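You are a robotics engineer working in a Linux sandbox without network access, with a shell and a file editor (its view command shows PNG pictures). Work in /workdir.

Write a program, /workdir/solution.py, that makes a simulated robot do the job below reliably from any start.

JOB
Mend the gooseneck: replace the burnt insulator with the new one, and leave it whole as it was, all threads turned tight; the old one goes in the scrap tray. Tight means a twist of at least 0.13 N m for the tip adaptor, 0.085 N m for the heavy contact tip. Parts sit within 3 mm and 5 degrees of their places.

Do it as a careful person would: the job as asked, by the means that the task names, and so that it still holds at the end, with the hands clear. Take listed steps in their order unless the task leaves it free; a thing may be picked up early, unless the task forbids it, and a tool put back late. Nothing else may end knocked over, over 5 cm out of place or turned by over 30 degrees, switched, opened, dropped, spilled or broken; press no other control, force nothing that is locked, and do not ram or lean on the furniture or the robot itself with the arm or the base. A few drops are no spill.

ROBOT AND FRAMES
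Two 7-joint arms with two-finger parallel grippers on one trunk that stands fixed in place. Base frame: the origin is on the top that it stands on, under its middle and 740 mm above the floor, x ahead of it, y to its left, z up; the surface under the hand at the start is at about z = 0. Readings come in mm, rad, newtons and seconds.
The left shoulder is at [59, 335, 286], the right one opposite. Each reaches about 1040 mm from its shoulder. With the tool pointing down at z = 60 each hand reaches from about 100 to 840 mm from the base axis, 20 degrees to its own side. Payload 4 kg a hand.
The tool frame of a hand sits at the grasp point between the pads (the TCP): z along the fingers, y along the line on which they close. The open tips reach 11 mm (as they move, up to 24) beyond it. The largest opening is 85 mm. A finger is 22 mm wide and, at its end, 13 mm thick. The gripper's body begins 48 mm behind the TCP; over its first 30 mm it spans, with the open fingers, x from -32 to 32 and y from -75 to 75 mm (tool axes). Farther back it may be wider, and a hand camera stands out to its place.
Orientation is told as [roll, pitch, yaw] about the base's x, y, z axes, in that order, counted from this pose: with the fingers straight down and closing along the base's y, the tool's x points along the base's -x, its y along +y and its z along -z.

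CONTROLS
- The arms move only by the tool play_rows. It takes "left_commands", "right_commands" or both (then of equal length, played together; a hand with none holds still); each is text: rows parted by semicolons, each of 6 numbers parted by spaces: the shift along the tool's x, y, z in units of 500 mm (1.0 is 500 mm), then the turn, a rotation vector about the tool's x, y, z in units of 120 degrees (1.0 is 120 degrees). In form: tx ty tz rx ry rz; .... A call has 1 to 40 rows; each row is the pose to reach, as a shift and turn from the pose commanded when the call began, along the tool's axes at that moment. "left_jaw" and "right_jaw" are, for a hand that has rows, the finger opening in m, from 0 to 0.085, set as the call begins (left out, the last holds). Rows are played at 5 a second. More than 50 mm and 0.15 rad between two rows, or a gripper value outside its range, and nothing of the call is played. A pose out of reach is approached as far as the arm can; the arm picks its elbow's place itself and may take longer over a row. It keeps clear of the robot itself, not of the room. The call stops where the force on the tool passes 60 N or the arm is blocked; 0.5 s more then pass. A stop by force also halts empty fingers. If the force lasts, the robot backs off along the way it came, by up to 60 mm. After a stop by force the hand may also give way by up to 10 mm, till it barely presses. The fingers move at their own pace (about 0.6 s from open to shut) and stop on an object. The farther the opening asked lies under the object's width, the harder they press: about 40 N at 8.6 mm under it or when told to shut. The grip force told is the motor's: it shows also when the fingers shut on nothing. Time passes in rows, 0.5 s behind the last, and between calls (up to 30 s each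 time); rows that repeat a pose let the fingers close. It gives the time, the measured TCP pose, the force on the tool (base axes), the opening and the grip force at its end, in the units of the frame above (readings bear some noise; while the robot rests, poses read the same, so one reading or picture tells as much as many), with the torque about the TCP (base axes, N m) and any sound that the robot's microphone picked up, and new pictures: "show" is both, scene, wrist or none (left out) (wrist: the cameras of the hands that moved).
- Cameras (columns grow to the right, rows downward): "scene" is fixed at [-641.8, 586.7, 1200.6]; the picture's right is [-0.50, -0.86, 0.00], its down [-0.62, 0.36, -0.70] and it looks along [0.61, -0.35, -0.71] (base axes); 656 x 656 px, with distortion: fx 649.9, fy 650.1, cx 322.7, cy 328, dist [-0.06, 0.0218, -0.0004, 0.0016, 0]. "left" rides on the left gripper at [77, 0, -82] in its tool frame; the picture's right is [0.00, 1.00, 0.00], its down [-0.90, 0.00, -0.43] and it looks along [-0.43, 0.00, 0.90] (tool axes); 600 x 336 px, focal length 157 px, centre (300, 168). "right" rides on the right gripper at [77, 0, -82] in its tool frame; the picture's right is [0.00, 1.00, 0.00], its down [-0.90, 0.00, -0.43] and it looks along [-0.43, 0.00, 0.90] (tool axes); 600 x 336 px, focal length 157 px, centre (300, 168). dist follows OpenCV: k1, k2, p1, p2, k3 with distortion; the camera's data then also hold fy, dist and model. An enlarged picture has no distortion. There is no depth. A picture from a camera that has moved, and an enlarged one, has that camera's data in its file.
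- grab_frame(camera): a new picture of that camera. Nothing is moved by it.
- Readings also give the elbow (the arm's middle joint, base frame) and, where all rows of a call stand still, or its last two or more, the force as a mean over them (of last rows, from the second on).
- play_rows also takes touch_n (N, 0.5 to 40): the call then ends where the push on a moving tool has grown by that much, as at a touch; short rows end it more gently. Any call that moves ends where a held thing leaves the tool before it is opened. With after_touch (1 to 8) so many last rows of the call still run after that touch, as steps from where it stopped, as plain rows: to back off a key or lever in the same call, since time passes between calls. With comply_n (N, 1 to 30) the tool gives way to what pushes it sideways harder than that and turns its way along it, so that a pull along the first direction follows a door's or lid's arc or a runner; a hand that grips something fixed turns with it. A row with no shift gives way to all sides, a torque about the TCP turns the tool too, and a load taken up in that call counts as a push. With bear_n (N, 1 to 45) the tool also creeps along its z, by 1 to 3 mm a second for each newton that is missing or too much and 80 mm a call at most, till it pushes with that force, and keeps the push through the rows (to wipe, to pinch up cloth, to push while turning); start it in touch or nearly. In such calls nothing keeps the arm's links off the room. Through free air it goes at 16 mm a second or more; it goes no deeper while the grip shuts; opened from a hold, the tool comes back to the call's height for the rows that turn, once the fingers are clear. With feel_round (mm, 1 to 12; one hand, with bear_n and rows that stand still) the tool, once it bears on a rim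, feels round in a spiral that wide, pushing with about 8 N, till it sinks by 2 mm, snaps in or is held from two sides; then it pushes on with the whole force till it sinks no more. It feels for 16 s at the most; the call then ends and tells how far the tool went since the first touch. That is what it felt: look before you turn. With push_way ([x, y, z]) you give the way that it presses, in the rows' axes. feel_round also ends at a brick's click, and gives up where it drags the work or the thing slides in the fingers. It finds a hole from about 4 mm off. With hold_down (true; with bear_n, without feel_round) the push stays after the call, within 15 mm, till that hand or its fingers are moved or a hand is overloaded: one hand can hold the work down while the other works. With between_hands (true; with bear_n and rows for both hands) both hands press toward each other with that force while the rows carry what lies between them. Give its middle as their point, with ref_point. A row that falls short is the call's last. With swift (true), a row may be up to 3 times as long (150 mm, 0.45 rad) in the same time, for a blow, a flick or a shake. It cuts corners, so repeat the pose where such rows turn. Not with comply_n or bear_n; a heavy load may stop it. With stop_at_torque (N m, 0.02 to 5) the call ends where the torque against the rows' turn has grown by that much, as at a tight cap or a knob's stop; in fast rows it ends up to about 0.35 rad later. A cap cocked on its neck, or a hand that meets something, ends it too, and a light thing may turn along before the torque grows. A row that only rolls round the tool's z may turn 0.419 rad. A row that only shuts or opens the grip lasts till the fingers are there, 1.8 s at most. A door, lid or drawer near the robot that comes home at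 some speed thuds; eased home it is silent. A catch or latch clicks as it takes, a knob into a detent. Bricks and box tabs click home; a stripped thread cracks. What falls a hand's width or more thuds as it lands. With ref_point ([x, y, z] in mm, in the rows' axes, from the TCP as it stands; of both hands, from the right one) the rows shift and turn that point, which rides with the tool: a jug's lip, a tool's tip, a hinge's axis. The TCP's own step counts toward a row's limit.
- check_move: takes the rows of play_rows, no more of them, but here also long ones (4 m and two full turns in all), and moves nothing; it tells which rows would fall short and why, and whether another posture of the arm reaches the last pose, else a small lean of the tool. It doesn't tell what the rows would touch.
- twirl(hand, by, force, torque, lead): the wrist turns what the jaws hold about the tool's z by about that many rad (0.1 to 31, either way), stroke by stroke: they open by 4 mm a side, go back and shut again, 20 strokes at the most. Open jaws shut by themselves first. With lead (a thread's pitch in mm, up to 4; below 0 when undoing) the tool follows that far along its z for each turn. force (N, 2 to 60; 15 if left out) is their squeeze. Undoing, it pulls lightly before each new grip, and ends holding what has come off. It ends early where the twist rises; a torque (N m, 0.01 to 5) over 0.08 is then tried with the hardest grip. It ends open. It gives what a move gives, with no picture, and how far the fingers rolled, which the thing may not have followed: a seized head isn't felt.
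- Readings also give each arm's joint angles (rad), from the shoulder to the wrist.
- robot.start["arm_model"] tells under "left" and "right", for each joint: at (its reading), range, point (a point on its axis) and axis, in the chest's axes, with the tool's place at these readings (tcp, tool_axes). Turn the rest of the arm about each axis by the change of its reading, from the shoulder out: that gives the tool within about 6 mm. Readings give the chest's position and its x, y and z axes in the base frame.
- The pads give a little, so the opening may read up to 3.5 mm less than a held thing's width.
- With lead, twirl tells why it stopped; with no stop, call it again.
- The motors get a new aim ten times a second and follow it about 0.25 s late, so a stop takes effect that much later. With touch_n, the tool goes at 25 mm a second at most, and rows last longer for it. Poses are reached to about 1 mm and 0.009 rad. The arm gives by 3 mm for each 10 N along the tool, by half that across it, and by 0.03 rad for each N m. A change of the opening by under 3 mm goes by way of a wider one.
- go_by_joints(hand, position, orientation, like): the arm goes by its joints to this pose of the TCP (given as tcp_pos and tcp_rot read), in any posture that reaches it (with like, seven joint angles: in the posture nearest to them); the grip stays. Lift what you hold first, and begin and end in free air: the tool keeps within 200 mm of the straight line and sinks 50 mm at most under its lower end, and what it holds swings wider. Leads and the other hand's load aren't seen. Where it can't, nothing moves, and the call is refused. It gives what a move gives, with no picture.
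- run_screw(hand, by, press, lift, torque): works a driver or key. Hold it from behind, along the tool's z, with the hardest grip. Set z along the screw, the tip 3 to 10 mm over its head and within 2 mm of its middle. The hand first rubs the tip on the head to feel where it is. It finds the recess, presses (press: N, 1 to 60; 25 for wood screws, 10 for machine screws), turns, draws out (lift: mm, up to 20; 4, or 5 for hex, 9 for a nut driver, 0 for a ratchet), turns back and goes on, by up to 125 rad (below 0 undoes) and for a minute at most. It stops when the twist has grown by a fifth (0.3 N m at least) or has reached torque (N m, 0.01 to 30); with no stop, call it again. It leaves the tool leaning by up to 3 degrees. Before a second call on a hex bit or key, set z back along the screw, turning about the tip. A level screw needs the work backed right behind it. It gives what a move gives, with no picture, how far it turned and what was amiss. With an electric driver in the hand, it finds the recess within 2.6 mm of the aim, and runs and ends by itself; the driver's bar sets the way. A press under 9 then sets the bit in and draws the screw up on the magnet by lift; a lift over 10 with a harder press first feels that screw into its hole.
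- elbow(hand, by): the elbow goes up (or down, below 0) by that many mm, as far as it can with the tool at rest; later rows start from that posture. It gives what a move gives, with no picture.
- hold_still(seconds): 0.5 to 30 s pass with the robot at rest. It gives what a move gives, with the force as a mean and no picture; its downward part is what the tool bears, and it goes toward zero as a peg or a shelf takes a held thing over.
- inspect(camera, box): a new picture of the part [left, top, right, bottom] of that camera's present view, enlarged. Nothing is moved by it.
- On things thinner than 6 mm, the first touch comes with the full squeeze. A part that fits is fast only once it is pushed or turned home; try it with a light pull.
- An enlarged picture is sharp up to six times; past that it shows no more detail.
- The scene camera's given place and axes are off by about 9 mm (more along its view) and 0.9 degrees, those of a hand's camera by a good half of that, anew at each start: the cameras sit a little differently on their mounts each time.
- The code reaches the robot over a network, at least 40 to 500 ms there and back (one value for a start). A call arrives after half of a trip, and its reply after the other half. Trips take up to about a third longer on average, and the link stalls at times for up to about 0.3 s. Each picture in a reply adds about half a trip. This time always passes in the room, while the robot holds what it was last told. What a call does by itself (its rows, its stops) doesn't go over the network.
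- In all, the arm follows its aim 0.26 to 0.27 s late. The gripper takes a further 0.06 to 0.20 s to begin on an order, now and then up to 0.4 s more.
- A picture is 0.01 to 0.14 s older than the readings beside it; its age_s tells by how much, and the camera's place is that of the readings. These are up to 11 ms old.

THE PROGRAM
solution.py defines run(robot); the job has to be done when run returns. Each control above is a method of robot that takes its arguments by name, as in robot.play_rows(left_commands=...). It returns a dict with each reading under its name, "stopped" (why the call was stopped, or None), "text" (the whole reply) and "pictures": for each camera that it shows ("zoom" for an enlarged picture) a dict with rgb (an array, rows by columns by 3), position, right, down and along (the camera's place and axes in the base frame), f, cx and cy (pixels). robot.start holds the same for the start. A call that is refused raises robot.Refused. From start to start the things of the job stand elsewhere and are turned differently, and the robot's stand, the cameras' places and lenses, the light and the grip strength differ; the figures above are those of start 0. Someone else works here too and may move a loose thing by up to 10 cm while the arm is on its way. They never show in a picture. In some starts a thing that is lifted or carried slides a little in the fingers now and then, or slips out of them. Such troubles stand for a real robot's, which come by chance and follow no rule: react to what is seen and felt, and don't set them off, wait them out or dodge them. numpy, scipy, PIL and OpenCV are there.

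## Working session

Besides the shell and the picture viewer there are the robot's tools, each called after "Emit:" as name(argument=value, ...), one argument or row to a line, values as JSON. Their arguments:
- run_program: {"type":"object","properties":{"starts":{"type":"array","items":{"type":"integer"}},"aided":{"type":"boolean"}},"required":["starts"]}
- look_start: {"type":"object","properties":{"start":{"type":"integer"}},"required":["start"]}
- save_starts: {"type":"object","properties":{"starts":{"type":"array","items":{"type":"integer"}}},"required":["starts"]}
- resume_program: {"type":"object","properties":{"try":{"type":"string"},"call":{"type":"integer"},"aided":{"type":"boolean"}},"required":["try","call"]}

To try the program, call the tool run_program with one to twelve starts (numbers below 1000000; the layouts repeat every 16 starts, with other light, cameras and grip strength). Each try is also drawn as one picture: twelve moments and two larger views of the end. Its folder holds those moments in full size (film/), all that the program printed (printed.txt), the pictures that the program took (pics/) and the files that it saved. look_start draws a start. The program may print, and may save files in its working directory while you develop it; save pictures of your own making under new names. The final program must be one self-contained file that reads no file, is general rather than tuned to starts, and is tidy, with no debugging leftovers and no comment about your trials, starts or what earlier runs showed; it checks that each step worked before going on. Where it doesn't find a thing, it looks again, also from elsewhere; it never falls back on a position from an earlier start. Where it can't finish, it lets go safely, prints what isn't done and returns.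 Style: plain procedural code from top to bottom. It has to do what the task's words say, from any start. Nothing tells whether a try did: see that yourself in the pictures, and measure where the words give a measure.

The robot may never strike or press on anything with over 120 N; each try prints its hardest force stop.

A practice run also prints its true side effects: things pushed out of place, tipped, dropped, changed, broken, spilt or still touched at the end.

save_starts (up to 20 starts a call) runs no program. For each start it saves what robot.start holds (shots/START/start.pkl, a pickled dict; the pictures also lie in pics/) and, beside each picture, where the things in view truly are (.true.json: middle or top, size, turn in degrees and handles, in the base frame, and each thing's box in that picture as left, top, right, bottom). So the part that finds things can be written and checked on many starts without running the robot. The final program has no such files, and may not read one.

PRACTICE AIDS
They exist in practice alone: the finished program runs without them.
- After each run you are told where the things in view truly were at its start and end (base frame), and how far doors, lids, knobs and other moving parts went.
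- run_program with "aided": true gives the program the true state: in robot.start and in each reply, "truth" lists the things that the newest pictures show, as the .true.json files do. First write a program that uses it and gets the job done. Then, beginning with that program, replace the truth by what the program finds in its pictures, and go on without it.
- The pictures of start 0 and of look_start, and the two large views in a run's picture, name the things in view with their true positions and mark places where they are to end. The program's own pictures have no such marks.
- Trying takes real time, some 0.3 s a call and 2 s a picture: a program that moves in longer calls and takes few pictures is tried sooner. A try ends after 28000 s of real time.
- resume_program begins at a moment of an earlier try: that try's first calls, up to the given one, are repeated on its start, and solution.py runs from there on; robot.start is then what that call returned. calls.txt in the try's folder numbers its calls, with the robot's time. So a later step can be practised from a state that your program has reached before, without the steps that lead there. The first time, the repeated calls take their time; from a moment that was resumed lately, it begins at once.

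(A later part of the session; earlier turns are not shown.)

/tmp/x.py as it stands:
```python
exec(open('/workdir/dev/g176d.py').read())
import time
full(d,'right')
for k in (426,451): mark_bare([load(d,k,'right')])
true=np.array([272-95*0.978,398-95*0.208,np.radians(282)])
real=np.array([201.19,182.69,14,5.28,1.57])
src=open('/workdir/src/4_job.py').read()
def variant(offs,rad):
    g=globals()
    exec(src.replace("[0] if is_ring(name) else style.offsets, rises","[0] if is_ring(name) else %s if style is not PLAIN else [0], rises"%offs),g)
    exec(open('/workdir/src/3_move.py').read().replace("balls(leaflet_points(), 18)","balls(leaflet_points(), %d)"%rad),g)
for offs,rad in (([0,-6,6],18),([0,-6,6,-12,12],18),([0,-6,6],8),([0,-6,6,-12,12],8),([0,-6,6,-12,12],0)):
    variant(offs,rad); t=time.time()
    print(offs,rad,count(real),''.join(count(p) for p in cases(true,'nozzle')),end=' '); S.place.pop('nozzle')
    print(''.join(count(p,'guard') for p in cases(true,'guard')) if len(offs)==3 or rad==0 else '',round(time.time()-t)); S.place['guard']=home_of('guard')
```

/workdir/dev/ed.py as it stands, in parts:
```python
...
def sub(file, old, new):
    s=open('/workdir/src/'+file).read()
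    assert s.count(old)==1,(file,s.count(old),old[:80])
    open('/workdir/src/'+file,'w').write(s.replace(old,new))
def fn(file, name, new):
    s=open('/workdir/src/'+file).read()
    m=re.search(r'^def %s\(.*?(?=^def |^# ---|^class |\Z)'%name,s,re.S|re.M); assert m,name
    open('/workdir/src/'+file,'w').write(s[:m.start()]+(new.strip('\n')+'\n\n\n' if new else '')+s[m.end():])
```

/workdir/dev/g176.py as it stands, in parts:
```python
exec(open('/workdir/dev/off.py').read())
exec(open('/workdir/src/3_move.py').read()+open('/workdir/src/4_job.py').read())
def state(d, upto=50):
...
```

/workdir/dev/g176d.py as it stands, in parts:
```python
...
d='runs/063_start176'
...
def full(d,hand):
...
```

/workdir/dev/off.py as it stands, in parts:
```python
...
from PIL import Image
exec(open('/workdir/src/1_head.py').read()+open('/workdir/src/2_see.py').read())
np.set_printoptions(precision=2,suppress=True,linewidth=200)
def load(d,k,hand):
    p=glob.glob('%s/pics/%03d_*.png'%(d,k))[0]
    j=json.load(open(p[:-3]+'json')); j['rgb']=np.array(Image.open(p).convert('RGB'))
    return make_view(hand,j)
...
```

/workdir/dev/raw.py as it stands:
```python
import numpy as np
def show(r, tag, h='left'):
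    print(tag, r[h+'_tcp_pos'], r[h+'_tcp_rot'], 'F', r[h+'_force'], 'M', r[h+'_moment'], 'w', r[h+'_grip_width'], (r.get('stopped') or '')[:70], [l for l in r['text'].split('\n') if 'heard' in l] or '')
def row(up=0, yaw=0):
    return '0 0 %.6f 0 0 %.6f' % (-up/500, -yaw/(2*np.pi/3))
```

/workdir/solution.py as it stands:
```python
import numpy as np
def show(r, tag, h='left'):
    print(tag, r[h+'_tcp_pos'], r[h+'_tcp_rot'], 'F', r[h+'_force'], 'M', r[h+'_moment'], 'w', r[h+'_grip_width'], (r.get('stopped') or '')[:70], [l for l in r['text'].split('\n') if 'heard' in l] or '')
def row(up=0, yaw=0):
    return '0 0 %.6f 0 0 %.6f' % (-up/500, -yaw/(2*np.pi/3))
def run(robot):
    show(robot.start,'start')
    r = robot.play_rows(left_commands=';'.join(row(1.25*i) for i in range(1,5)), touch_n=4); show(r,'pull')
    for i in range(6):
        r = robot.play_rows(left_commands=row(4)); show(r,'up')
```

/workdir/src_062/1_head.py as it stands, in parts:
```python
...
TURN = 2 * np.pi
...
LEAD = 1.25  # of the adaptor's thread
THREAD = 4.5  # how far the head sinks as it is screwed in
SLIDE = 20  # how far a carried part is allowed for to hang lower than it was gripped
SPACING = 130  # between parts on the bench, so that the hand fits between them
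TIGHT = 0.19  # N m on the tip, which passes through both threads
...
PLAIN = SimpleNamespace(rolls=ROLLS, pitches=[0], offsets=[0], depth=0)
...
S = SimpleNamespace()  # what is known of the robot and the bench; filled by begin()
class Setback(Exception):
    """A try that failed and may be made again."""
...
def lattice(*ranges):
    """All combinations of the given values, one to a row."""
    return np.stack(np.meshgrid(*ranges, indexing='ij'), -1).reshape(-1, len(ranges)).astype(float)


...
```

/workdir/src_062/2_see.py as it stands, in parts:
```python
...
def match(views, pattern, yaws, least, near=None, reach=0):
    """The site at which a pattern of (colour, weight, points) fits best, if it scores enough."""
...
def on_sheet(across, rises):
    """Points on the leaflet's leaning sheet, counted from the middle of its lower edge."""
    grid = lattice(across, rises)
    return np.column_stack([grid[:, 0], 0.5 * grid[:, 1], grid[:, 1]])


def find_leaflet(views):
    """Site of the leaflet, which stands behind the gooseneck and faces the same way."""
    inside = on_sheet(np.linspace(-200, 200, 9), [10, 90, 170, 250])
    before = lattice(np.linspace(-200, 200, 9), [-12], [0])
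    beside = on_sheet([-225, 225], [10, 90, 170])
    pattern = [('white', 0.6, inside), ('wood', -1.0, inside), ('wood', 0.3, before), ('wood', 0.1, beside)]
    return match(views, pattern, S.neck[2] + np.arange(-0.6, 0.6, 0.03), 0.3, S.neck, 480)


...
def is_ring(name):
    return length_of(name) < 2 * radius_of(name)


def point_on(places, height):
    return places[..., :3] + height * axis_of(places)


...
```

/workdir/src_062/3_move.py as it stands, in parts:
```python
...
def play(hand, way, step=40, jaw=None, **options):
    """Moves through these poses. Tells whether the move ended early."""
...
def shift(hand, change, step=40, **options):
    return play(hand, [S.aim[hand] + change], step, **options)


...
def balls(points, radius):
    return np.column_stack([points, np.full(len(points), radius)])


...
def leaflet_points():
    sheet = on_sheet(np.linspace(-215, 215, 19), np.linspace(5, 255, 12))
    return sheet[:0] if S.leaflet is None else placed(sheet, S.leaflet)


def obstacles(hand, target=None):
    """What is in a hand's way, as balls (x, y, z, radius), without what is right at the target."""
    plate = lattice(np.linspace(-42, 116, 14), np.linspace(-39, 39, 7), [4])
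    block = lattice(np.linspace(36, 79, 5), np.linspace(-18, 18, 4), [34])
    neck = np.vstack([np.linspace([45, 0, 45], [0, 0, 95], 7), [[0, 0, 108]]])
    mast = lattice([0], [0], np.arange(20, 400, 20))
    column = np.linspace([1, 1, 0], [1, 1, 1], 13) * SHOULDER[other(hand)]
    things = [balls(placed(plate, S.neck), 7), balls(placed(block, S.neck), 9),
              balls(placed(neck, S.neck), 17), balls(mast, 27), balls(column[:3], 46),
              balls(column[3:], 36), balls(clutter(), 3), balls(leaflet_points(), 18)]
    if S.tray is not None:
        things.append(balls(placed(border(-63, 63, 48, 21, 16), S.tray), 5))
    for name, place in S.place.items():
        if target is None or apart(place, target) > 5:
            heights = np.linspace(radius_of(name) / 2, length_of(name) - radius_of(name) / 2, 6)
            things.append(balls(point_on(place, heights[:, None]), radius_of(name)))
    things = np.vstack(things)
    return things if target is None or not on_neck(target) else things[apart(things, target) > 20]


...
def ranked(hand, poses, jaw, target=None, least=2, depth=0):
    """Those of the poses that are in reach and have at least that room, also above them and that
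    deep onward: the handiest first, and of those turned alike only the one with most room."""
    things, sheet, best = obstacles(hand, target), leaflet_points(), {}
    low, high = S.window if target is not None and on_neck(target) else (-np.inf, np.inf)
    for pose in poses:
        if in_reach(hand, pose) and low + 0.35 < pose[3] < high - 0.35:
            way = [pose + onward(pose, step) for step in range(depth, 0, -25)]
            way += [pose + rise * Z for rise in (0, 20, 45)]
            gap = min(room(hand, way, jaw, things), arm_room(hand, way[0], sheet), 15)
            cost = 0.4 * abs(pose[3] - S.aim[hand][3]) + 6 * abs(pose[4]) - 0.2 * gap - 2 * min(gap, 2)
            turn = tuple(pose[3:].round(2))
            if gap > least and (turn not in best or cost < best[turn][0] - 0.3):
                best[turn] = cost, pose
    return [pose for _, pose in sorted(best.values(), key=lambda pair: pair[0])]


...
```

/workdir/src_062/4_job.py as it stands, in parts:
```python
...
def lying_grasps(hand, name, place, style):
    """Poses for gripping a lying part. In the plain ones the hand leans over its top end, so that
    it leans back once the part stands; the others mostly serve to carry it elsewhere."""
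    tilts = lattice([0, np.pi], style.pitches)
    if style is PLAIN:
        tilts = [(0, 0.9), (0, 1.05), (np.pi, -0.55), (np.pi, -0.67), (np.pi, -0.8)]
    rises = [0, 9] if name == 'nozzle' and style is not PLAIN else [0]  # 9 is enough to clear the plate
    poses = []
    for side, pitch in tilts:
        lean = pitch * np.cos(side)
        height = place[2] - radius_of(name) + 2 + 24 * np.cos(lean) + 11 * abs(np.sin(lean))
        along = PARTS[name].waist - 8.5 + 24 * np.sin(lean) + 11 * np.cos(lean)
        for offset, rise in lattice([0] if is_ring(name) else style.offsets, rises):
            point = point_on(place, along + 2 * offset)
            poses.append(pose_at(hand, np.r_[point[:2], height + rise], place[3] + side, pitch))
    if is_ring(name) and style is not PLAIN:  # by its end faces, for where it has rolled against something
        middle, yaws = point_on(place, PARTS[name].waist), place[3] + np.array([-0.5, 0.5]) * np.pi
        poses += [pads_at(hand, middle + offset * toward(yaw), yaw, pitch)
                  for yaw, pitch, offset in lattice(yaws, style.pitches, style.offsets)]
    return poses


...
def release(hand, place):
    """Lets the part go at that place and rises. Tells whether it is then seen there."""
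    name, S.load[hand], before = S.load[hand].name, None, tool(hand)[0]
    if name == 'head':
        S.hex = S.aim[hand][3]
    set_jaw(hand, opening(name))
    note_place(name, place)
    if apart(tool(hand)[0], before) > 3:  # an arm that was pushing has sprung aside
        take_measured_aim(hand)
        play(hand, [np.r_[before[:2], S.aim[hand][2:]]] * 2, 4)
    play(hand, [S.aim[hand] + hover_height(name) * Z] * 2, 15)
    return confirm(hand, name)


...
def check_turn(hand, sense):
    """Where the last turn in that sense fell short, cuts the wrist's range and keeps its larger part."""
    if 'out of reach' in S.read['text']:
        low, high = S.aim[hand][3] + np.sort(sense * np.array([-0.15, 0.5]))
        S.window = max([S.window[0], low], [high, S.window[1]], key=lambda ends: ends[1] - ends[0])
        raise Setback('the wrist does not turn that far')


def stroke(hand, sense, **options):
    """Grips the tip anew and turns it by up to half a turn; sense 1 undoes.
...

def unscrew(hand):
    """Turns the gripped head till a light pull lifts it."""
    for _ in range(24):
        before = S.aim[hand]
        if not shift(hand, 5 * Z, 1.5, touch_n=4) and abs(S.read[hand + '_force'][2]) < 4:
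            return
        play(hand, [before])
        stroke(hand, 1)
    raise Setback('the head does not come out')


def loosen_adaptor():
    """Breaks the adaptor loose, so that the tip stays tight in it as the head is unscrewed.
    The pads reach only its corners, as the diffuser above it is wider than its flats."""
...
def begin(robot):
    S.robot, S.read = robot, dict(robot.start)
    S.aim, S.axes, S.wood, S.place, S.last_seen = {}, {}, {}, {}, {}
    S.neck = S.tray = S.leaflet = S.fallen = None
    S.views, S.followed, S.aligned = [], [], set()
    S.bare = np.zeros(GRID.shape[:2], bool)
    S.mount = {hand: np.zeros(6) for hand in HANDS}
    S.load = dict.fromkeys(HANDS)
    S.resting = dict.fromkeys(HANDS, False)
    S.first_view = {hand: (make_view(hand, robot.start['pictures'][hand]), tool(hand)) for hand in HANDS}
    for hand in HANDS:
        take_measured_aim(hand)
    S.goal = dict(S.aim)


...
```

```bash
cd /workdir && nproc && cat > /tmp/y.py <<'E'
exec(open('/workdir/dev/g176d.py').read())
import io,contextlib
from multiprocessing import Pool
T={}
for f in glob.glob('shots/*/**/*.true.json',recursive=True):
    j=json.load(open(f)); j=j if isinstance(j,list) else j.get('things',j)
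    for t in j:
        if t['name']=='leaflet': T[int(f.split('/')[1])%16]=t
def tight(views,w=0.3,a=204,b=217):
    inside = on_sheet(np.linspace(-a, a, 9), [10, 90, 170, 250])
    before = lattice(np.linspace(-200, 200, 9), [-12], [0])
    beside = on_sheet([-b, b], [10, 90, 170])
    pattern = [('white', 0.6, inside), ('wood', -1.0, inside), ('wood', 0.3, before), ('wood', w, beside)]
    return match(views, pattern, S.neck[2] + np.arange(-0.6, 0.6, 0.03), 0.3, S.neck, 480)
def err(s,t):
    if s is None: return 'None'
    a=np.radians(t['yaw']); c=np.array(t['centre'][:2]); e=np.array([np.cos(a),np.sin(a)]); n=np.array([-e[1],e[0]])
    return '%3d,%3d,%2d'%((s[:2]-c)@e,(s[:2]-c)@n+95,np.degrees((s[2]-a+np.pi)%(2*np.pi)-np.pi))
def job(d):
    k=int(d.split('start')[1])%16
    num=lambda p:int(os.path.basename(p).split('_')[0])
    z=min(map(num,glob.glob(d+'/pics/*_zoom.png')))
    hand='left' if glob.glob(d+'/pics/%03d_left.png'%(z+1)) or glob.glob(d+'/pics/%03d_left.png'%(z+2)) else 'right'
    with contextlib.redirect_stdout(io.StringIO()): full(d,hand)
    r=[err(S.leaflet,T[k]),err(tight(S.views,0.1),T[k]),err(tight(S.views,0.2),T[k]),err(tight(S.views,0.3),T[k])]
    if '176' in d:
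        v=S.views+[load(d,k,'right') for k in (101,426,451)]
        r+=['+',err(find_leaflet(v),T[k]),err(tight(v,0.2),T[k])]
    return d[5:]+' | '+' | '.join(r)
ds=[d for d in sorted(glob.glob('runs/06[23]_start*')) if int(d.split('start')[1])%16 in T]
with Pool(4) as p:
    for l in p.imap(job,ds): print(l,flush=True)
E
OMP_NUM_THREADS=1 timeout 500 python3 /tmp/y.py
```

```text
2
[ 42.27 155.79 125.     0.     0.  ] 0.15961310852986185 [ 42.27 155.79   4.7 ] [  80.  -175.     0.9] [190.   360.     4.94] -548.6054526123216
[0, -6, 6] 18 - --CC--CC---------SS--CC- --------------------sssS 26
[0, -6, 6, -12, 12] 18 - -cCC--CC---------CS--CC-  15
[0, -6, 6] 8 - -cCP-cCC---------SS--CC- cc--c---------------SsSC 29
[0, -6, 6, -12, 12] 8 S -cCP-CCC---------CSc-CC-  17
[0, -6, 6, -12, 12] 0 S ScCP-CCC-s-------CCC-CCc cCsSc---------------SsSC 32
Traceback (most recent call last):
  File "/tmp/y.py", line 32, in <module>
    for l in p.imap(job,ds): print(l,flush=True)
             ~~~~~~^^^^^^^^
    raise value
    put(task)
    ~~~^^^^^^
    self._send_bytes(_ForkingPickler.dumps(obj))
                     ~~~~~~~~~~~~~~~~~~~~~^^^^^
    cls(buf, protocol).dump(obj)
    ~~~~~~~~~~~~~~~~~~~~~~~^^^^^
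_pickle.PicklingError: Can't pickle <function job at 0x7fd03e3940e0>: attribute lookup job on x failed
```

```bash
cd /workdir && mv /tmp/x.py /tmp/xx.py && python3 - <<'E'
s=open('/tmp/y.py').read()
s=s[:s.index('with Pool')]+"for dd in [x for x in ds if '176' in x]+[x for x in ds if '176' not in x]: print(job(dd),flush=True)\n"
open('/tmp/y.py','w').write(s)
E
timeout 400 python3 /tmp/y.py
```

```text
063_start176 |  20,  6, 1 |   4,  5, 0 |   4,  5, 0 |   4,  5, 0 | + |  20,  6, 1 |   4,  5, 0
062_start160 |   3,  0,-2 |   4,  5,-2 |   3,  0, 0 |   3,  0, 0
062_start163 |  -4, -2, 0 |  -4, -2,-1 |  -4, -2,-1 |  -4, -2,-1
062_start164 |  -8,  0,-2 |   2,  1, 0 |   2,  1, 0 |   5, -1, 0
062_start165 |  -5, -1,-1 |  -5, -1,-1 |  -5, -1,-1 |  -5, -1,-1
062_start167 |   3,  1, 0 |   3,  1, 0 |   3,  1, 0 |   0, -1, 0
062_start170 |   0, -2, 0 |   0, -2, 0 |   0, -2, 0 |   0, -2, 0
062_start171 |  -2,  2,-1 | -14,  1,-1 | -14,  1,-1 |   3,  0, 0
063_start173 | -14,  5,-1 | -17,  8,-1 |  13,  3, 0 |  13,  3, 0
063_start174 |   0,  1, 0 |   0,  1, 0 |   0,  1, 0 |   0,  1, 0
063_start175 |  -6,  0, 0 | -21,  0, 0 | -21,  0, 0 |   3,  0, 1
063_start179 | -13,  2,-2 |   2, -1, 0 |   2, -1, 0 |   2, -1, 0
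063_start180 | -11,  2,-1 | -11,  2, 0 |  -1, -1, 0 |  -1, -1, 0
063_start181 |  -1,  2,-1 |  -1,  2,-1 |  -1,  2,-1 |  -1,  2,-1
063_start183 |   0, -1, 0 |   0, -1, 0 |   0, -1, 0 |   0, -1, 0
```

```bash
cd /workdir && python3 - <<'E'
s=open('/tmp/y.py').read()
s=s[:s.index('def job')]+'''
for d in sorted(glob.glob('runs/06[23]_start*')):
    if int(d.split('start')[1])%16 in T: continue
    num=lambda p:int(os.path.basename(p).split('_')[0])
    z=min(map(num,glob.glob(d+'/pics/*_zoom.png')))
    hand='left' if glob.glob(d+'/pics/%03d_left.png'%(z+1)) or glob.glob(d+'/pics/%03d_left.png'%(z+2)) else 'right'
    with contextlib.redirect_stdout(io.StringIO()): full(d,hand)
    print(d,S.leaflet,tight(S.views,0.3),flush=True)
'''
open('/tmp/y2.py','w').write(s)
E
python3 /tmp/y2.py; python3 - <<'E'
exec(open('/workdir/dev/ed.py').read())
sub('2_see.py',"inside = on_sheet(np.linspace(-200, 200, 9), [10, 90, 170, 250])","inside = on_sheet(np.linspace(-204, 204, 9), [10, 90, 170, 250])")
sub('2_see.py',"on_sheet([-225, 225], [10, 90, 170])","on_sheet([-217, 217], [10, 90, 170])")
sub('2_see.py',"('wood', 0.1, beside)","('wood', 0.3, beside)")
s=open('/tmp/xx.py').read()
s=s.replace("(([0,-6,6],18),([0,-6,6,-12,12],18),([0,-6,6],8),([0,-6,6,-12,12],8),([0,-6,6,-12,12],0))","(([0,-6,6],18),([0,-6,6,-12,12],18),([0,-6,6,-12,12],8))").replace("if len(offs)==3 or rad==0","if len(offs)==3 or rad==8")
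open('/tmp/xx.py','w').write(s)
E
python3 /tmp/xx.py
```

```text
runs/062_start161 [ -40.   -445.      1.57] [ -40.   -440.      1.63]
runs/062_start162 [ -75.   -300.      1.31] [  20.   -205.      2.15]
runs/062_start166 [ -45.   -400.      1.64] [ -45.   -400.      1.67]
runs/062_start168 [ -25.   -370.      1.48] [ -25.   -365.      1.48]
runs/062_start169 [ -95.   -295.      1.37] [ -85.  -285.     1.4]
runs/063_start172 [ -20.   -345.      1.57] [ -10.  -330.     1.6]
runs/063_start177 [ -35.   -445.      1.58] [ -35.   -445.      1.61]
runs/063_start178 [ -75.   -305.      1.31] [ -80.   -310.      1.28]
runs/063_start182 [ -45.   -400.      1.64] [ -45.   -400.      1.64]
[ 42.27 155.79 125.     0.     0.  ] 0.15961310852986185 [ 42.27 155.79   4.7 ] [  80.  -175.     0.9] [185.   375.     4.91] -548.6054526123216
[0, -6, 6] 18 - --CC--CS---------SS--CC- --------------------SsSS 24
[0, -6, 6, -12, 12] 18 S --CC--CC---------CS--CC-  12
[0, -6, 6, -12, 12] 8 S ScCP-CCC---------CC--CCc cc-sc---------------SsSC 27
```

```bash
cd /workdir && python3 - <<'E'
exec(open('/workdir/dev/ed.py').read())
fn('2_see.py','find_leaflet','''
def leaflet_pattern(inner, outer, weight):
    """What shows on the sheet, before it and, with that weight, beside it."""
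    inside = on_sheet(np.linspace(-inner, inner, 9), [10, 90, 170, 250])
    before = lattice(np.linspace(-200, 200, 9), [-12], [0])
    beside = on_sheet([-outer, outer], [10, 90, 170])
    return [('white', 0.6, inside), ('wood', -1.0, inside), ('wood', 0.3, before), ('wood', weight, beside)]


def find_leaflet(views):
    """Site of the leaflet, which stands behind the gooseneck and faces the same way.
    The first fit is bettered by one that goes more by its side edges."""
    yaws = S.neck[2] + np.arange(-0.6, 0.6, 0.03)
    site = match(views, leaflet_pattern(200, 225, 0.1), yaws, 0.3, S.neck, 480)
    if site is None:
        return None
    return match(views, leaflet_pattern(204, 217, 0.3), site[2] + np.linspace(-0.03, 0.03, 3), 0, site, 22)
''')
sub('3_move.py','''def obstacles(hand, target=None):
    """What is in a hand's way, as balls (x, y, z, radius), without what is right at the target."""
''','''def obstacles(hand, target=None, ample=True):
    """What is in a hand's way, as balls (x, y, z, radius), without what is right at the target."""
''')
sub('3_move.py',"balls(leaflet_points(), 18)]","balls(leaflet_points(), 18 if ample else 9)]")
sub('3_move.py',"obstacles(hand, target), leaflet_points(), {}","obstacles(hand, target, least > 0), leaflet_points(), {}")
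sub('4_job.py','''    rises = [0, 9] if name == 'nozzle' and style is not PLAIN else [0]  # 9 is enough to clear the plate
''','''    shifts, rises = [0] if is_ring(name) else 2 * np.array(style.offsets), [0]
    if name == 'nozzle' and style is not PLAIN:  # also near its ends, and high enough to clear the plate
        shifts, rises = np.r_[shifts, -22, 22], [0, 9]
''')
sub('4_job.py','''        for offset, rise in lattice([0] if is_ring(name) else style.offsets, rises):
            point = point_on(place, along + 2 * offset)
''','''        for offset, rise in lattice(shifts, rises):
            point = point_on(place, along + offset)
''')
fn('4_job.py','unscrew','''
def unscrew(hand):
    """Turns the gripped head till a light pull lifts it. Once it should be out of its thread the
    pull is firmer, as it may only be wedged, and turning on would then undo the tip."""
    for _ in range(24):
        before = S.aim[hand]
        rise, pull = (13, 15) if S.undone > ENGAGED else (5, 4)
        if not shift(hand, rise * Z, 1.5, touch_n=pull) and abs(S.read[hand + '_force'][2]) < 4:
            return
        play(hand, [before])
        stroke(hand, 1)
    raise Setback('the head does not come out')
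''')
sub('4_job.py','''    S.hex = S.aim[hand][3]
    check_turn(hand, sense)
    return stopped
''','''    S.hex = S.aim[hand][3]
    S.undone += S.hex - start
    check_turn(hand, sense)
    return stopped
''')
sub('4_job.py','''    S.views, S.followed, S.aligned = [], [], set()
''','''    S.views, S.followed, S.aligned, S.undone = [], [], set(), 0.0
''')
sub('1_head.py','''THREAD = 4.5  # how far the head sinks as it is screwed in
''','''THREAD = 4.5  # how far the head sinks as it is screwed in
ENGAGED = 2.8 * TURN  # the turn after which its thread may let go
''')
E
sed -i 's/shifts, rises = \[0\] if is_ring(name) else 2 \* np.array(style.offsets), \[0\]/shifts, rises = 2 * np.array([0] if is_ring(name) else style.offsets), [0]/' src/4_job.py
diff -r src_062 src | grep '^>' ; awk 'length>110' src/*.py
cat dev/raw.py - > solution.py <<'E'
def run(robot):
    show(robot.start,'start')
    r = robot.play_rows(left_commands=';'.join(row(13/9*i) for i in range(1,10)), touch_n=15); show(r,'pull')
    r = robot.play_rows(left_commands=';'.join(row(4*i) for i in range(1,4))); show(r,'up')
E
```

```text
> ENGAGED = 2.8 * TURN  # the turn after which its thread may let go
> def leaflet_pattern(inner, outer, weight):
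>     """What shows on the sheet, before it and, with that weight, beside it."""
>     inside = on_sheet(np.linspace(-inner, inner, 9), [10, 90, 170, 250])
>     beside = on_sheet([-outer, outer], [10, 90, 170])
>     return [('white', 0.6, inside), ('wood', -1.0, inside), ('wood', 0.3, before), ('wood', weight, beside)]
> 
> 
> def find_leaflet(views):
>     """Site of the leaflet, which stands behind the gooseneck and faces the same way.
>     The first fit is bettered by one that goes more by its side edges."""
>     yaws = S.neck[2] + np.arange(-0.6, 0.6, 0.03)
>     site = match(views, leaflet_pattern(200, 225, 0.1), yaws, 0.3, S.neck, 480)
>     if site is None:
>         return None
>     return match(views, leaflet_pattern(204, 217, 0.3), site[2] + np.linspace(-0.03, 0.03, 3), 0, site, 22)
> def obstacles(hand, target=None, ample=True):
>               balls(column[3:], 36), balls(clutter(), 3), balls(leaflet_points(), 18 if ample else 9)]
>     things, sheet, best = obstacles(hand, target, least > 0), leaflet_points(), {}
>     shifts, rises = 2 * np.array([0] if is_ring(name) else style.offsets), [0]
>     if name == 'nozzle' and style is not PLAIN:  # also near its ends, and high enough to clear the plate
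>         shifts, rises = np.r_[shifts, -22, 22], [0, 9]
>         for offset, rise in lattice(shifts, rises):
>             point = point_on(place, along + offset)
>     S.undone += S.hex - start
>     """Turns the gripped head till a light pull lifts it. Once it should be out of its thread the
>     pull is firmer, as it may only be wedged, and turning on would then undo the tip."""
>         rise, pull = (13, 15) if S.undone > ENGAGED else (5, 4)
>         if not shift(hand, rise * Z, 1.5, touch_n=pull) and abs(S.read[hand + '_force'][2]) < 4:
>     S.views, S.followed, S.aligned, S.undone = [], [], set(), 0.0
```

Emit:
resume_program(
  try="063_start183",
  call=154,
)

```text
start 183: the program ran to its end; ended at 338 s after 2 calls; force stops 0; side effects: tr tip is still touched; picture: runs/067_start183/film.png
truly, at the start (base frame, mm): insulator middle [226.0, -198.0, 8.0], turned 55.0 degrees; heavy contact tip middle [203.0, -285.0, 182.0], turned -45.0 degrees; push-on nozzle middle [203.0, -285.0, 165.0], turned -45.0 degrees; scrap top [420.0, -362.0, 4.0], turned -15.0 degrees; leaflet middle [306.0, 50.0, 133.0], turned -39.0 degrees
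truly, at the end (base frame, mm): insulator middle [226.0, -198.0, 8.0], turned 55.0 degrees; gas diffuser middle [205.0, -285.0, 191.0], turned -40.0 degrees; spatter guard middle [330.0, -275.0, 7.0], turned -52.0 degrees; tip adaptor middle [205.0, -285.0, 179.0], turned -40.0 degrees; heavy contact tip middle [205.0, -285.0, 212.0], turned -38.0 degrees; push-on nozzle middle [182.0, -75.0, 40.0], turned -61.0 degrees; burnt insulator middle [203.0, -285.0, 133.0], turned -45.0 degrees; scrap top [420.0, -362.0, 4.0], turned -15.0 degrees; scrap tray middle [420.0, -362.0, 13.0], turned -15.0 degrees; inlet guide middle [337.0, -547.0, 20.0], turned -47.0 degrees; grooved drive roll middle [493.0, -221.0, 10.0], turned -51.0 degrees; leaflet middle [306.0, 50.0, 133.0], turned -39.0 degrees
start [203.1, -284.9, 203.5] [0.002, 0.0, 1.464] F [-1.4, 2.1, 0.8] M [0.0, 0.01, 0.02] w 12.1  
pull [204.2, -285.3, 217.0] [0.0, 0.0, 1.466] F [-0.4, -1.1, -1.7] M [-0.01, -0.02, -0.05] w 12.0  
up [204.4, -285.4, 229.8] [0.0, 0.002, 1.466] F [0.4, 0.0, -1.4] M [-0.03, 0.04, -0.01] w 12.0
```

```bash
cd /workdir; cat mk.sh; wc -l src/*; diff -r src src_062 | head -200
```

```text
#!/bin/sh
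# mk.sh final | mk.sh dev [extra files]
cd /workdir
if [ "$1" = final ]; then cat src/*.py > solution.py; else shift; cat src/*.py dev/hooks.py "$@" > solution.py; fi
python3 -m py_compile solution.py && rm -rf __pycache__
  152 src/1_head.py
  326 src/2_see.py
  388 src/3_move.py
  754 src/4_job.py
 1620 total
diff -r src/1_head.py src_062/1_head.py
37d36
< ENGAGED = 2.8 * TURN  # the turn after which its thread may let go
diff -r src/2_see.py src_062/2_see.py
138,145d137
< def leaflet_pattern(inner, outer, weight):
<     """What shows on the sheet, before it and, with that weight, beside it."""
<     inside = on_sheet(np.linspace(-inner, inner, 9), [10, 90, 170, 250])
<     before = lattice(np.linspace(-200, 200, 9), [-12], [0])
<     beside = on_sheet([-outer, outer], [10, 90, 170])
<     return [('white', 0.6, inside), ('wood', -1.0, inside), ('wood', 0.3, before), ('wood', weight, beside)]
< 
< 
147,153c139,144
<     """Site of the leaflet, which stands behind the gooseneck and faces the same way.
<     The first fit is bettered by one that goes more by its side edges."""
<     yaws = S.neck[2] + np.arange(-0.6, 0.6, 0.03)
<     site = match(views, leaflet_pattern(200, 225, 0.1), yaws, 0.3, S.neck, 480)
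<     if site is None:
<         return None
<     return match(views, leaflet_pattern(204, 217, 0.3), site[2] + np.linspace(-0.03, 0.03, 3), 0, site, 22)
---
>     """Site of the leaflet, which stands behind the gooseneck and faces the same way."""
>     inside = on_sheet(np.linspace(-200, 200, 9), [10, 90, 170, 250])
>     before = lattice(np.linspace(-200, 200, 9), [-12], [0])
>     beside = on_sheet([-225, 225], [10, 90, 170])
>     pattern = [('white', 0.6, inside), ('wood', -1.0, inside), ('wood', 0.3, before), ('wood', 0.1, beside)]
>     return match(views, pattern, S.neck[2] + np.arange(-0.6, 0.6, 0.03), 0.3, S.neck, 480)
diff -r src/3_move.py src_062/3_move.py
146c146
< def obstacles(hand, target=None, ample=True):
---
> def obstacles(hand, target=None):
155c155
<               balls(column[3:], 36), balls(clutter(), 3), balls(leaflet_points(), 18 if ample else 9)]
---
>               balls(column[3:], 36), balls(clutter(), 3), balls(leaflet_points(), 18)]
226c226
<     things, sheet, best = obstacles(hand, target, least > 0), leaflet_points(), {}
---
>     things, sheet, best = obstacles(hand, target), leaflet_points(), {}
diff -r src/4_job.py src_062/4_job.py
246,248c246
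<     shifts, rises = 2 * np.array([0] if is_ring(name) else style.offsets), [0]
<     if name == 'nozzle' and style is not PLAIN:  # also near its ends, and high enough to clear the plate
<         shifts, rises = np.r_[shifts, -22, 22], [0, 9]
---
>     rises = [0, 9] if name == 'nozzle' and style is not PLAIN else [0]  # 9 is enough to clear the plate
254,255c252,253
<         for offset, rise in lattice(shifts, rises):
<             point = point_on(place, along + offset)
---
>         for offset, rise in lattice([0] if is_ring(name) else style.offsets, rises):
>             point = point_on(place, along + 2 * offset)
506d503
<     S.undone += S.hex - start
512,513c509
<     """Turns the gripped head till a light pull lifts it. Once it should be out of its thread the
<     pull is firmer, as it may only be wedged, and turning on would then undo the tip."""
---
>     """Turns the gripped head till a light pull lifts it."""
516,517c512
<         rise, pull = (13, 15) if S.undone > ENGAGED else (5, 4)
<         if not shift(hand, rise * Z, 1.5, touch_n=pull) and abs(S.read[hand + '_force'][2]) < 4:
---
>         if not shift(hand, 5 * Z, 1.5, touch_n=4) and abs(S.read[hand + '_force'][2]) < 4:
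724c719
<     S.views, S.followed, S.aligned, S.undone = [], [], set(), 0.0
---
>     S.views, S.followed, S.aligned = [], [], set()
```

```bash
cd /workdir; cat /tmp/y2.py; echo ------; cat /tmp/xx.py; echo -----; cat dev/g176d.py; echo ----; sed -n 490,560p src/4_job.py
```

```text
exec(open('/workdir/dev/g176d.py').read())
import io,contextlib
from multiprocessing import Pool
T={}
for f in glob.glob('shots/*/**/*.true.json',recursive=True):
    j=json.load(open(f)); j=j if isinstance(j,list) else j.get('things',j)
    for t in j:
        if t['name']=='leaflet': T[int(f.split('/')[1])%16]=t
def tight(views,w=0.3,a=204,b=217):
    inside = on_sheet(np.linspace(-a, a, 9), [10, 90, 170, 250])
    before = lattice(np.linspace(-200, 200, 9), [-12], [0])
    beside = on_sheet([-b, b], [10, 90, 170])
    pattern = [('white', 0.6, inside), ('wood', -1.0, inside), ('wood', 0.3, before), ('wood', w, beside)]
    return match(views, pattern, S.neck[2] + np.arange(-0.6, 0.6, 0.03), 0.3, S.neck, 480)
def err(s,t):
    if s is None: return 'None'
    a=np.radians(t['yaw']); c=np.array(t['centre'][:2]); e=np.array([np.cos(a),np.sin(a)]); n=np.array([-e[1],e[0]])
    return '%3d,%3d,%2d'%((s[:2]-c)@e,(s[:2]-c)@n+95,np.degrees((s[2]-a+np.pi)%(2*np.pi)-np.pi))

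for d in sorted(glob.glob('runs/06[23]_start*')):
    if int(d.split('start')[1])%16 in T: continue
    num=lambda p:int(os.path.basename(p).split('_')[0])
    z=min(map(num,glob.glob(d+'/pics/*_zoom.png')))
    hand='left' if glob.glob(d+'/pics/%03d_left.png'%(z+1)) or glob.glob(d+'/pics/%03d_left.png'%(z+2)) else 'right'
    with contextlib.redirect_stdout(io.StringIO()): full(d,hand)
    print(d,S.leaflet,tight(S.views,0.3),flush=True)
------
exec(open('/workdir/dev/g176d.py').read())
import time
full(d,'right')
for k in (426,451): mark_bare([load(d,k,'right')])
true=np.array([272-95*0.978,398-95*0.208,np.radians(282)])
real=np.array([201.19,182.69,14,5.28,1.57])
src=open('/workdir/src/4_job.py').read()
def variant(offs,rad):
    g=globals()
    exec(src.replace("[0] if is_ring(name) else style.offsets, rises","[0] if is_ring(name) else %s if style is not PLAIN else [0], rises"%offs),g)
    exec(open('/workdir/src/3_move.py').read().replace("balls(leaflet_points(), 18)","balls(leaflet_points(), %d)"%rad),g)
for offs,rad in (([0,-6,6],18),([0,-6,6,-12,12],18),([0,-6,6,-12,12],8)):
    variant(offs,rad); t=time.time()
    print(offs,rad,count(real),''.join(count(p) for p in cases(true,'nozzle')),end=' '); S.place.pop('nozzle')
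    print(''.join(count(p,'guard') for p in cases(true,'guard')) if len(offs)==3 or rad==8 else '',round(time.time()-t)); S.place['guard']=home_of('guard')
-----
__name__='x'
exec(open('/workdir/dev/g176.py').read())
d='runs/063_start176'
def aim_of(v,hand):
    y=v.axes[:,0]; z=-0.43*v.axes[:,1]+0.9*v.axes[:,2]; x=np.cross(y,z)
    p=v.position-77*x+82*z
    return pose_at(hand,p,np.arctan2(-y[0],y[1]))
def full(d,hand):
    num=lambda p:int(os.path.basename(p).split('_')[0])
    zs=sorted(map(num,glob.glob(d+'/pics/*_zoom.png')))
    state(d,zs[0])
    views=[load(d,k,hand) for k in zs[:5]]
    places=[]; p=home_of('nozzle')
    for v in views:
        p,s=locate(v,'nozzle',p,24); places.append(p)
    p=calibrate(views,'nozzle',places)[0]
    p,mis=calibrate(views,'nozzle',[locate(v,'nozzle',p,2)[0] for v in views])
    S.views+=[load(d,k,hand) for k in sorted(map(num,glob.glob(d+'/pics/*_%s.png'%hand))) if zs[0]<k<zs[4]]
    site=find_gooseneck(S.views,S.neck); S.neck=np.r_[p[:2],site[2]]
    S.tray,S.leaflet=find_tray(S.views),find_leaflet(S.views); mark_bare(S.views); find_bench_ends()
    S.place={n:home_of(n) for n in ('guard','head','new insulator')}
    print(p,mis,S.neck,S.tray,S.leaflet,S.wall)

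def count(place,name='nozzle'):
    S.place[name]=place; out=[]
    for style,least in ((PLAIN,2),(CRAMPED,2),(SLANTING,2),(CRAMPED,-3),(SLANTING,-3)):
        for hand in (S.worker,other(S.worker)):
            g=ranked(hand,grasps(hand,name,place,style),opening(name),place,least,style.depth)
            g=[p for p in g if room(hand,[p+hover_height(name)*Z],85,obstacles(hand))>15]
            if g: return 'PCScs'[len(out)//2]
            out.append(0)
    return '-'
def cases(true,name):
    e=toward(true[2]); n=toward(true[2]+np.pi/2); base=np.r_[true[:2],0]; r=radius_of(name); L=length_of(name)
    out=[]
    for s in (210,150,60,-60,-150,-210):
        for ang in (0,0.5,1.57,-0.5):
            ax=toward(true[2]+ang); ext=abs(ax@n)*L/2+abs(ax@e)*r
            mid=base+s*e-(ext+1)*n+r*UP
            if apart(mid,SHOULDER['left'])<70 or within(mid,S.neck,-60,135,60): continue
            out.append(np.r_[mid-ax*L/2,true[2]+ang,np.pi/2])
    return out
----
        raise Setback('the wrist does not turn that far')


def stroke(hand, sense, **options):
    """Grips the tip anew and turns it by up to half a turn; sense 1 undoes.
    Tells whether the twist stopped it."""
    start = flats_yaw(sense)
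    play(hand, [S.aim[hand], np.r_[S.aim[hand][:3], start, 0]], jaw=26)
    check_turn(hand, -sense)
    if abs(set_jaw(hand, 0) - PARTS['head'].width) > 2:
        raise Setback('the contact tip is not between the fingers')
    turn = np.clip(S.window[sense > 0] - start, -np.pi, np.pi)
    lowest = PARTS['head'].home + PARTS['head'].grip
    rise = np.clip(S.aim[hand][2] + LEAD * turn / TURN, lowest, lowest + THREAD) - S.aim[hand][2]
    stopped = shift(hand, turn * YAW + rise * Z, **options)
    S.hex = S.aim[hand][3]
    S.undone += S.hex - start
    check_turn(hand, sense)
    return stopped


def unscrew(hand):
    """Turns the gripped head till a light pull lifts it. Once it should be out of its thread the
    pull is firmer, as it may only be wedged, and turning on would then undo the tip."""
    for _ in range(24):
        before = S.aim[hand]
        rise, pull = (13, 15) if S.undone > ENGAGED else (5, 4)
        if not shift(hand, rise * Z, 1.5, touch_n=pull) and abs(S.read[hand + '_force'][2]) < 4:
            return
        play(hand, [before])
        stroke(hand, 1)
    raise Setback('the head does not come out')


def loosen_adaptor():
    """Breaks the adaptor loose, so that the tip stays tight in it as the head is unscrewed.
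    The pads reach only its corners, as the diffuser above it is wider than its flats."""
    hand, goal, _ = hover('head', S.worker)
    for offset in (0, 0.3, -0.3):
        start = flats_yaw(1, HEX / 2 - 0.15 + offset)
        play(hand, [np.r_[S.aim[hand][:3], start, 0]])
        if lower(hand, np.r_[goal[:2], PARTS['head'].home + 36], 0, 4) > 3:
            raise Setback('the fingers met something beside the head')
        gripped = set_jaw(hand, 0) > 18.75
        if gripped:
            shift(hand, 0.26 * YAW)
            shift(hand, 0.26 * YAW)
            gripped = S.read[hand + '_grip_width'] > 18.75
        set_jaw(hand, opening('head'))
        if gripped:
            S.hex = S.aim[hand][3] - HEX / 2 + 0.15
            shift(hand, 70 * Z, 15)
            return
    raise Setback('the pads slip on the adaptor')


def screw_in_head():
    hand, goal, _ = hover('head', S.worker)
    if lower(hand, goal, 0, 4) > 3:
        raise Setback('the fingers met something beside the head')
    for _ in range(24):
        if stroke(hand, -1, stop_at_torque=0.1) and tighten(hand):
            break
    else:
        raise Setback('the head does not get tight')
    set_jaw(hand, opening('head'))
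    play(hand, [S.aim[hand] + 55 * Z] * 2, 15)
    if not confirm(hand, 'head') or abs(S.place['head'][2] - PARTS['head'].home) > 2.5:
        raise Setback('the head is not home')
```

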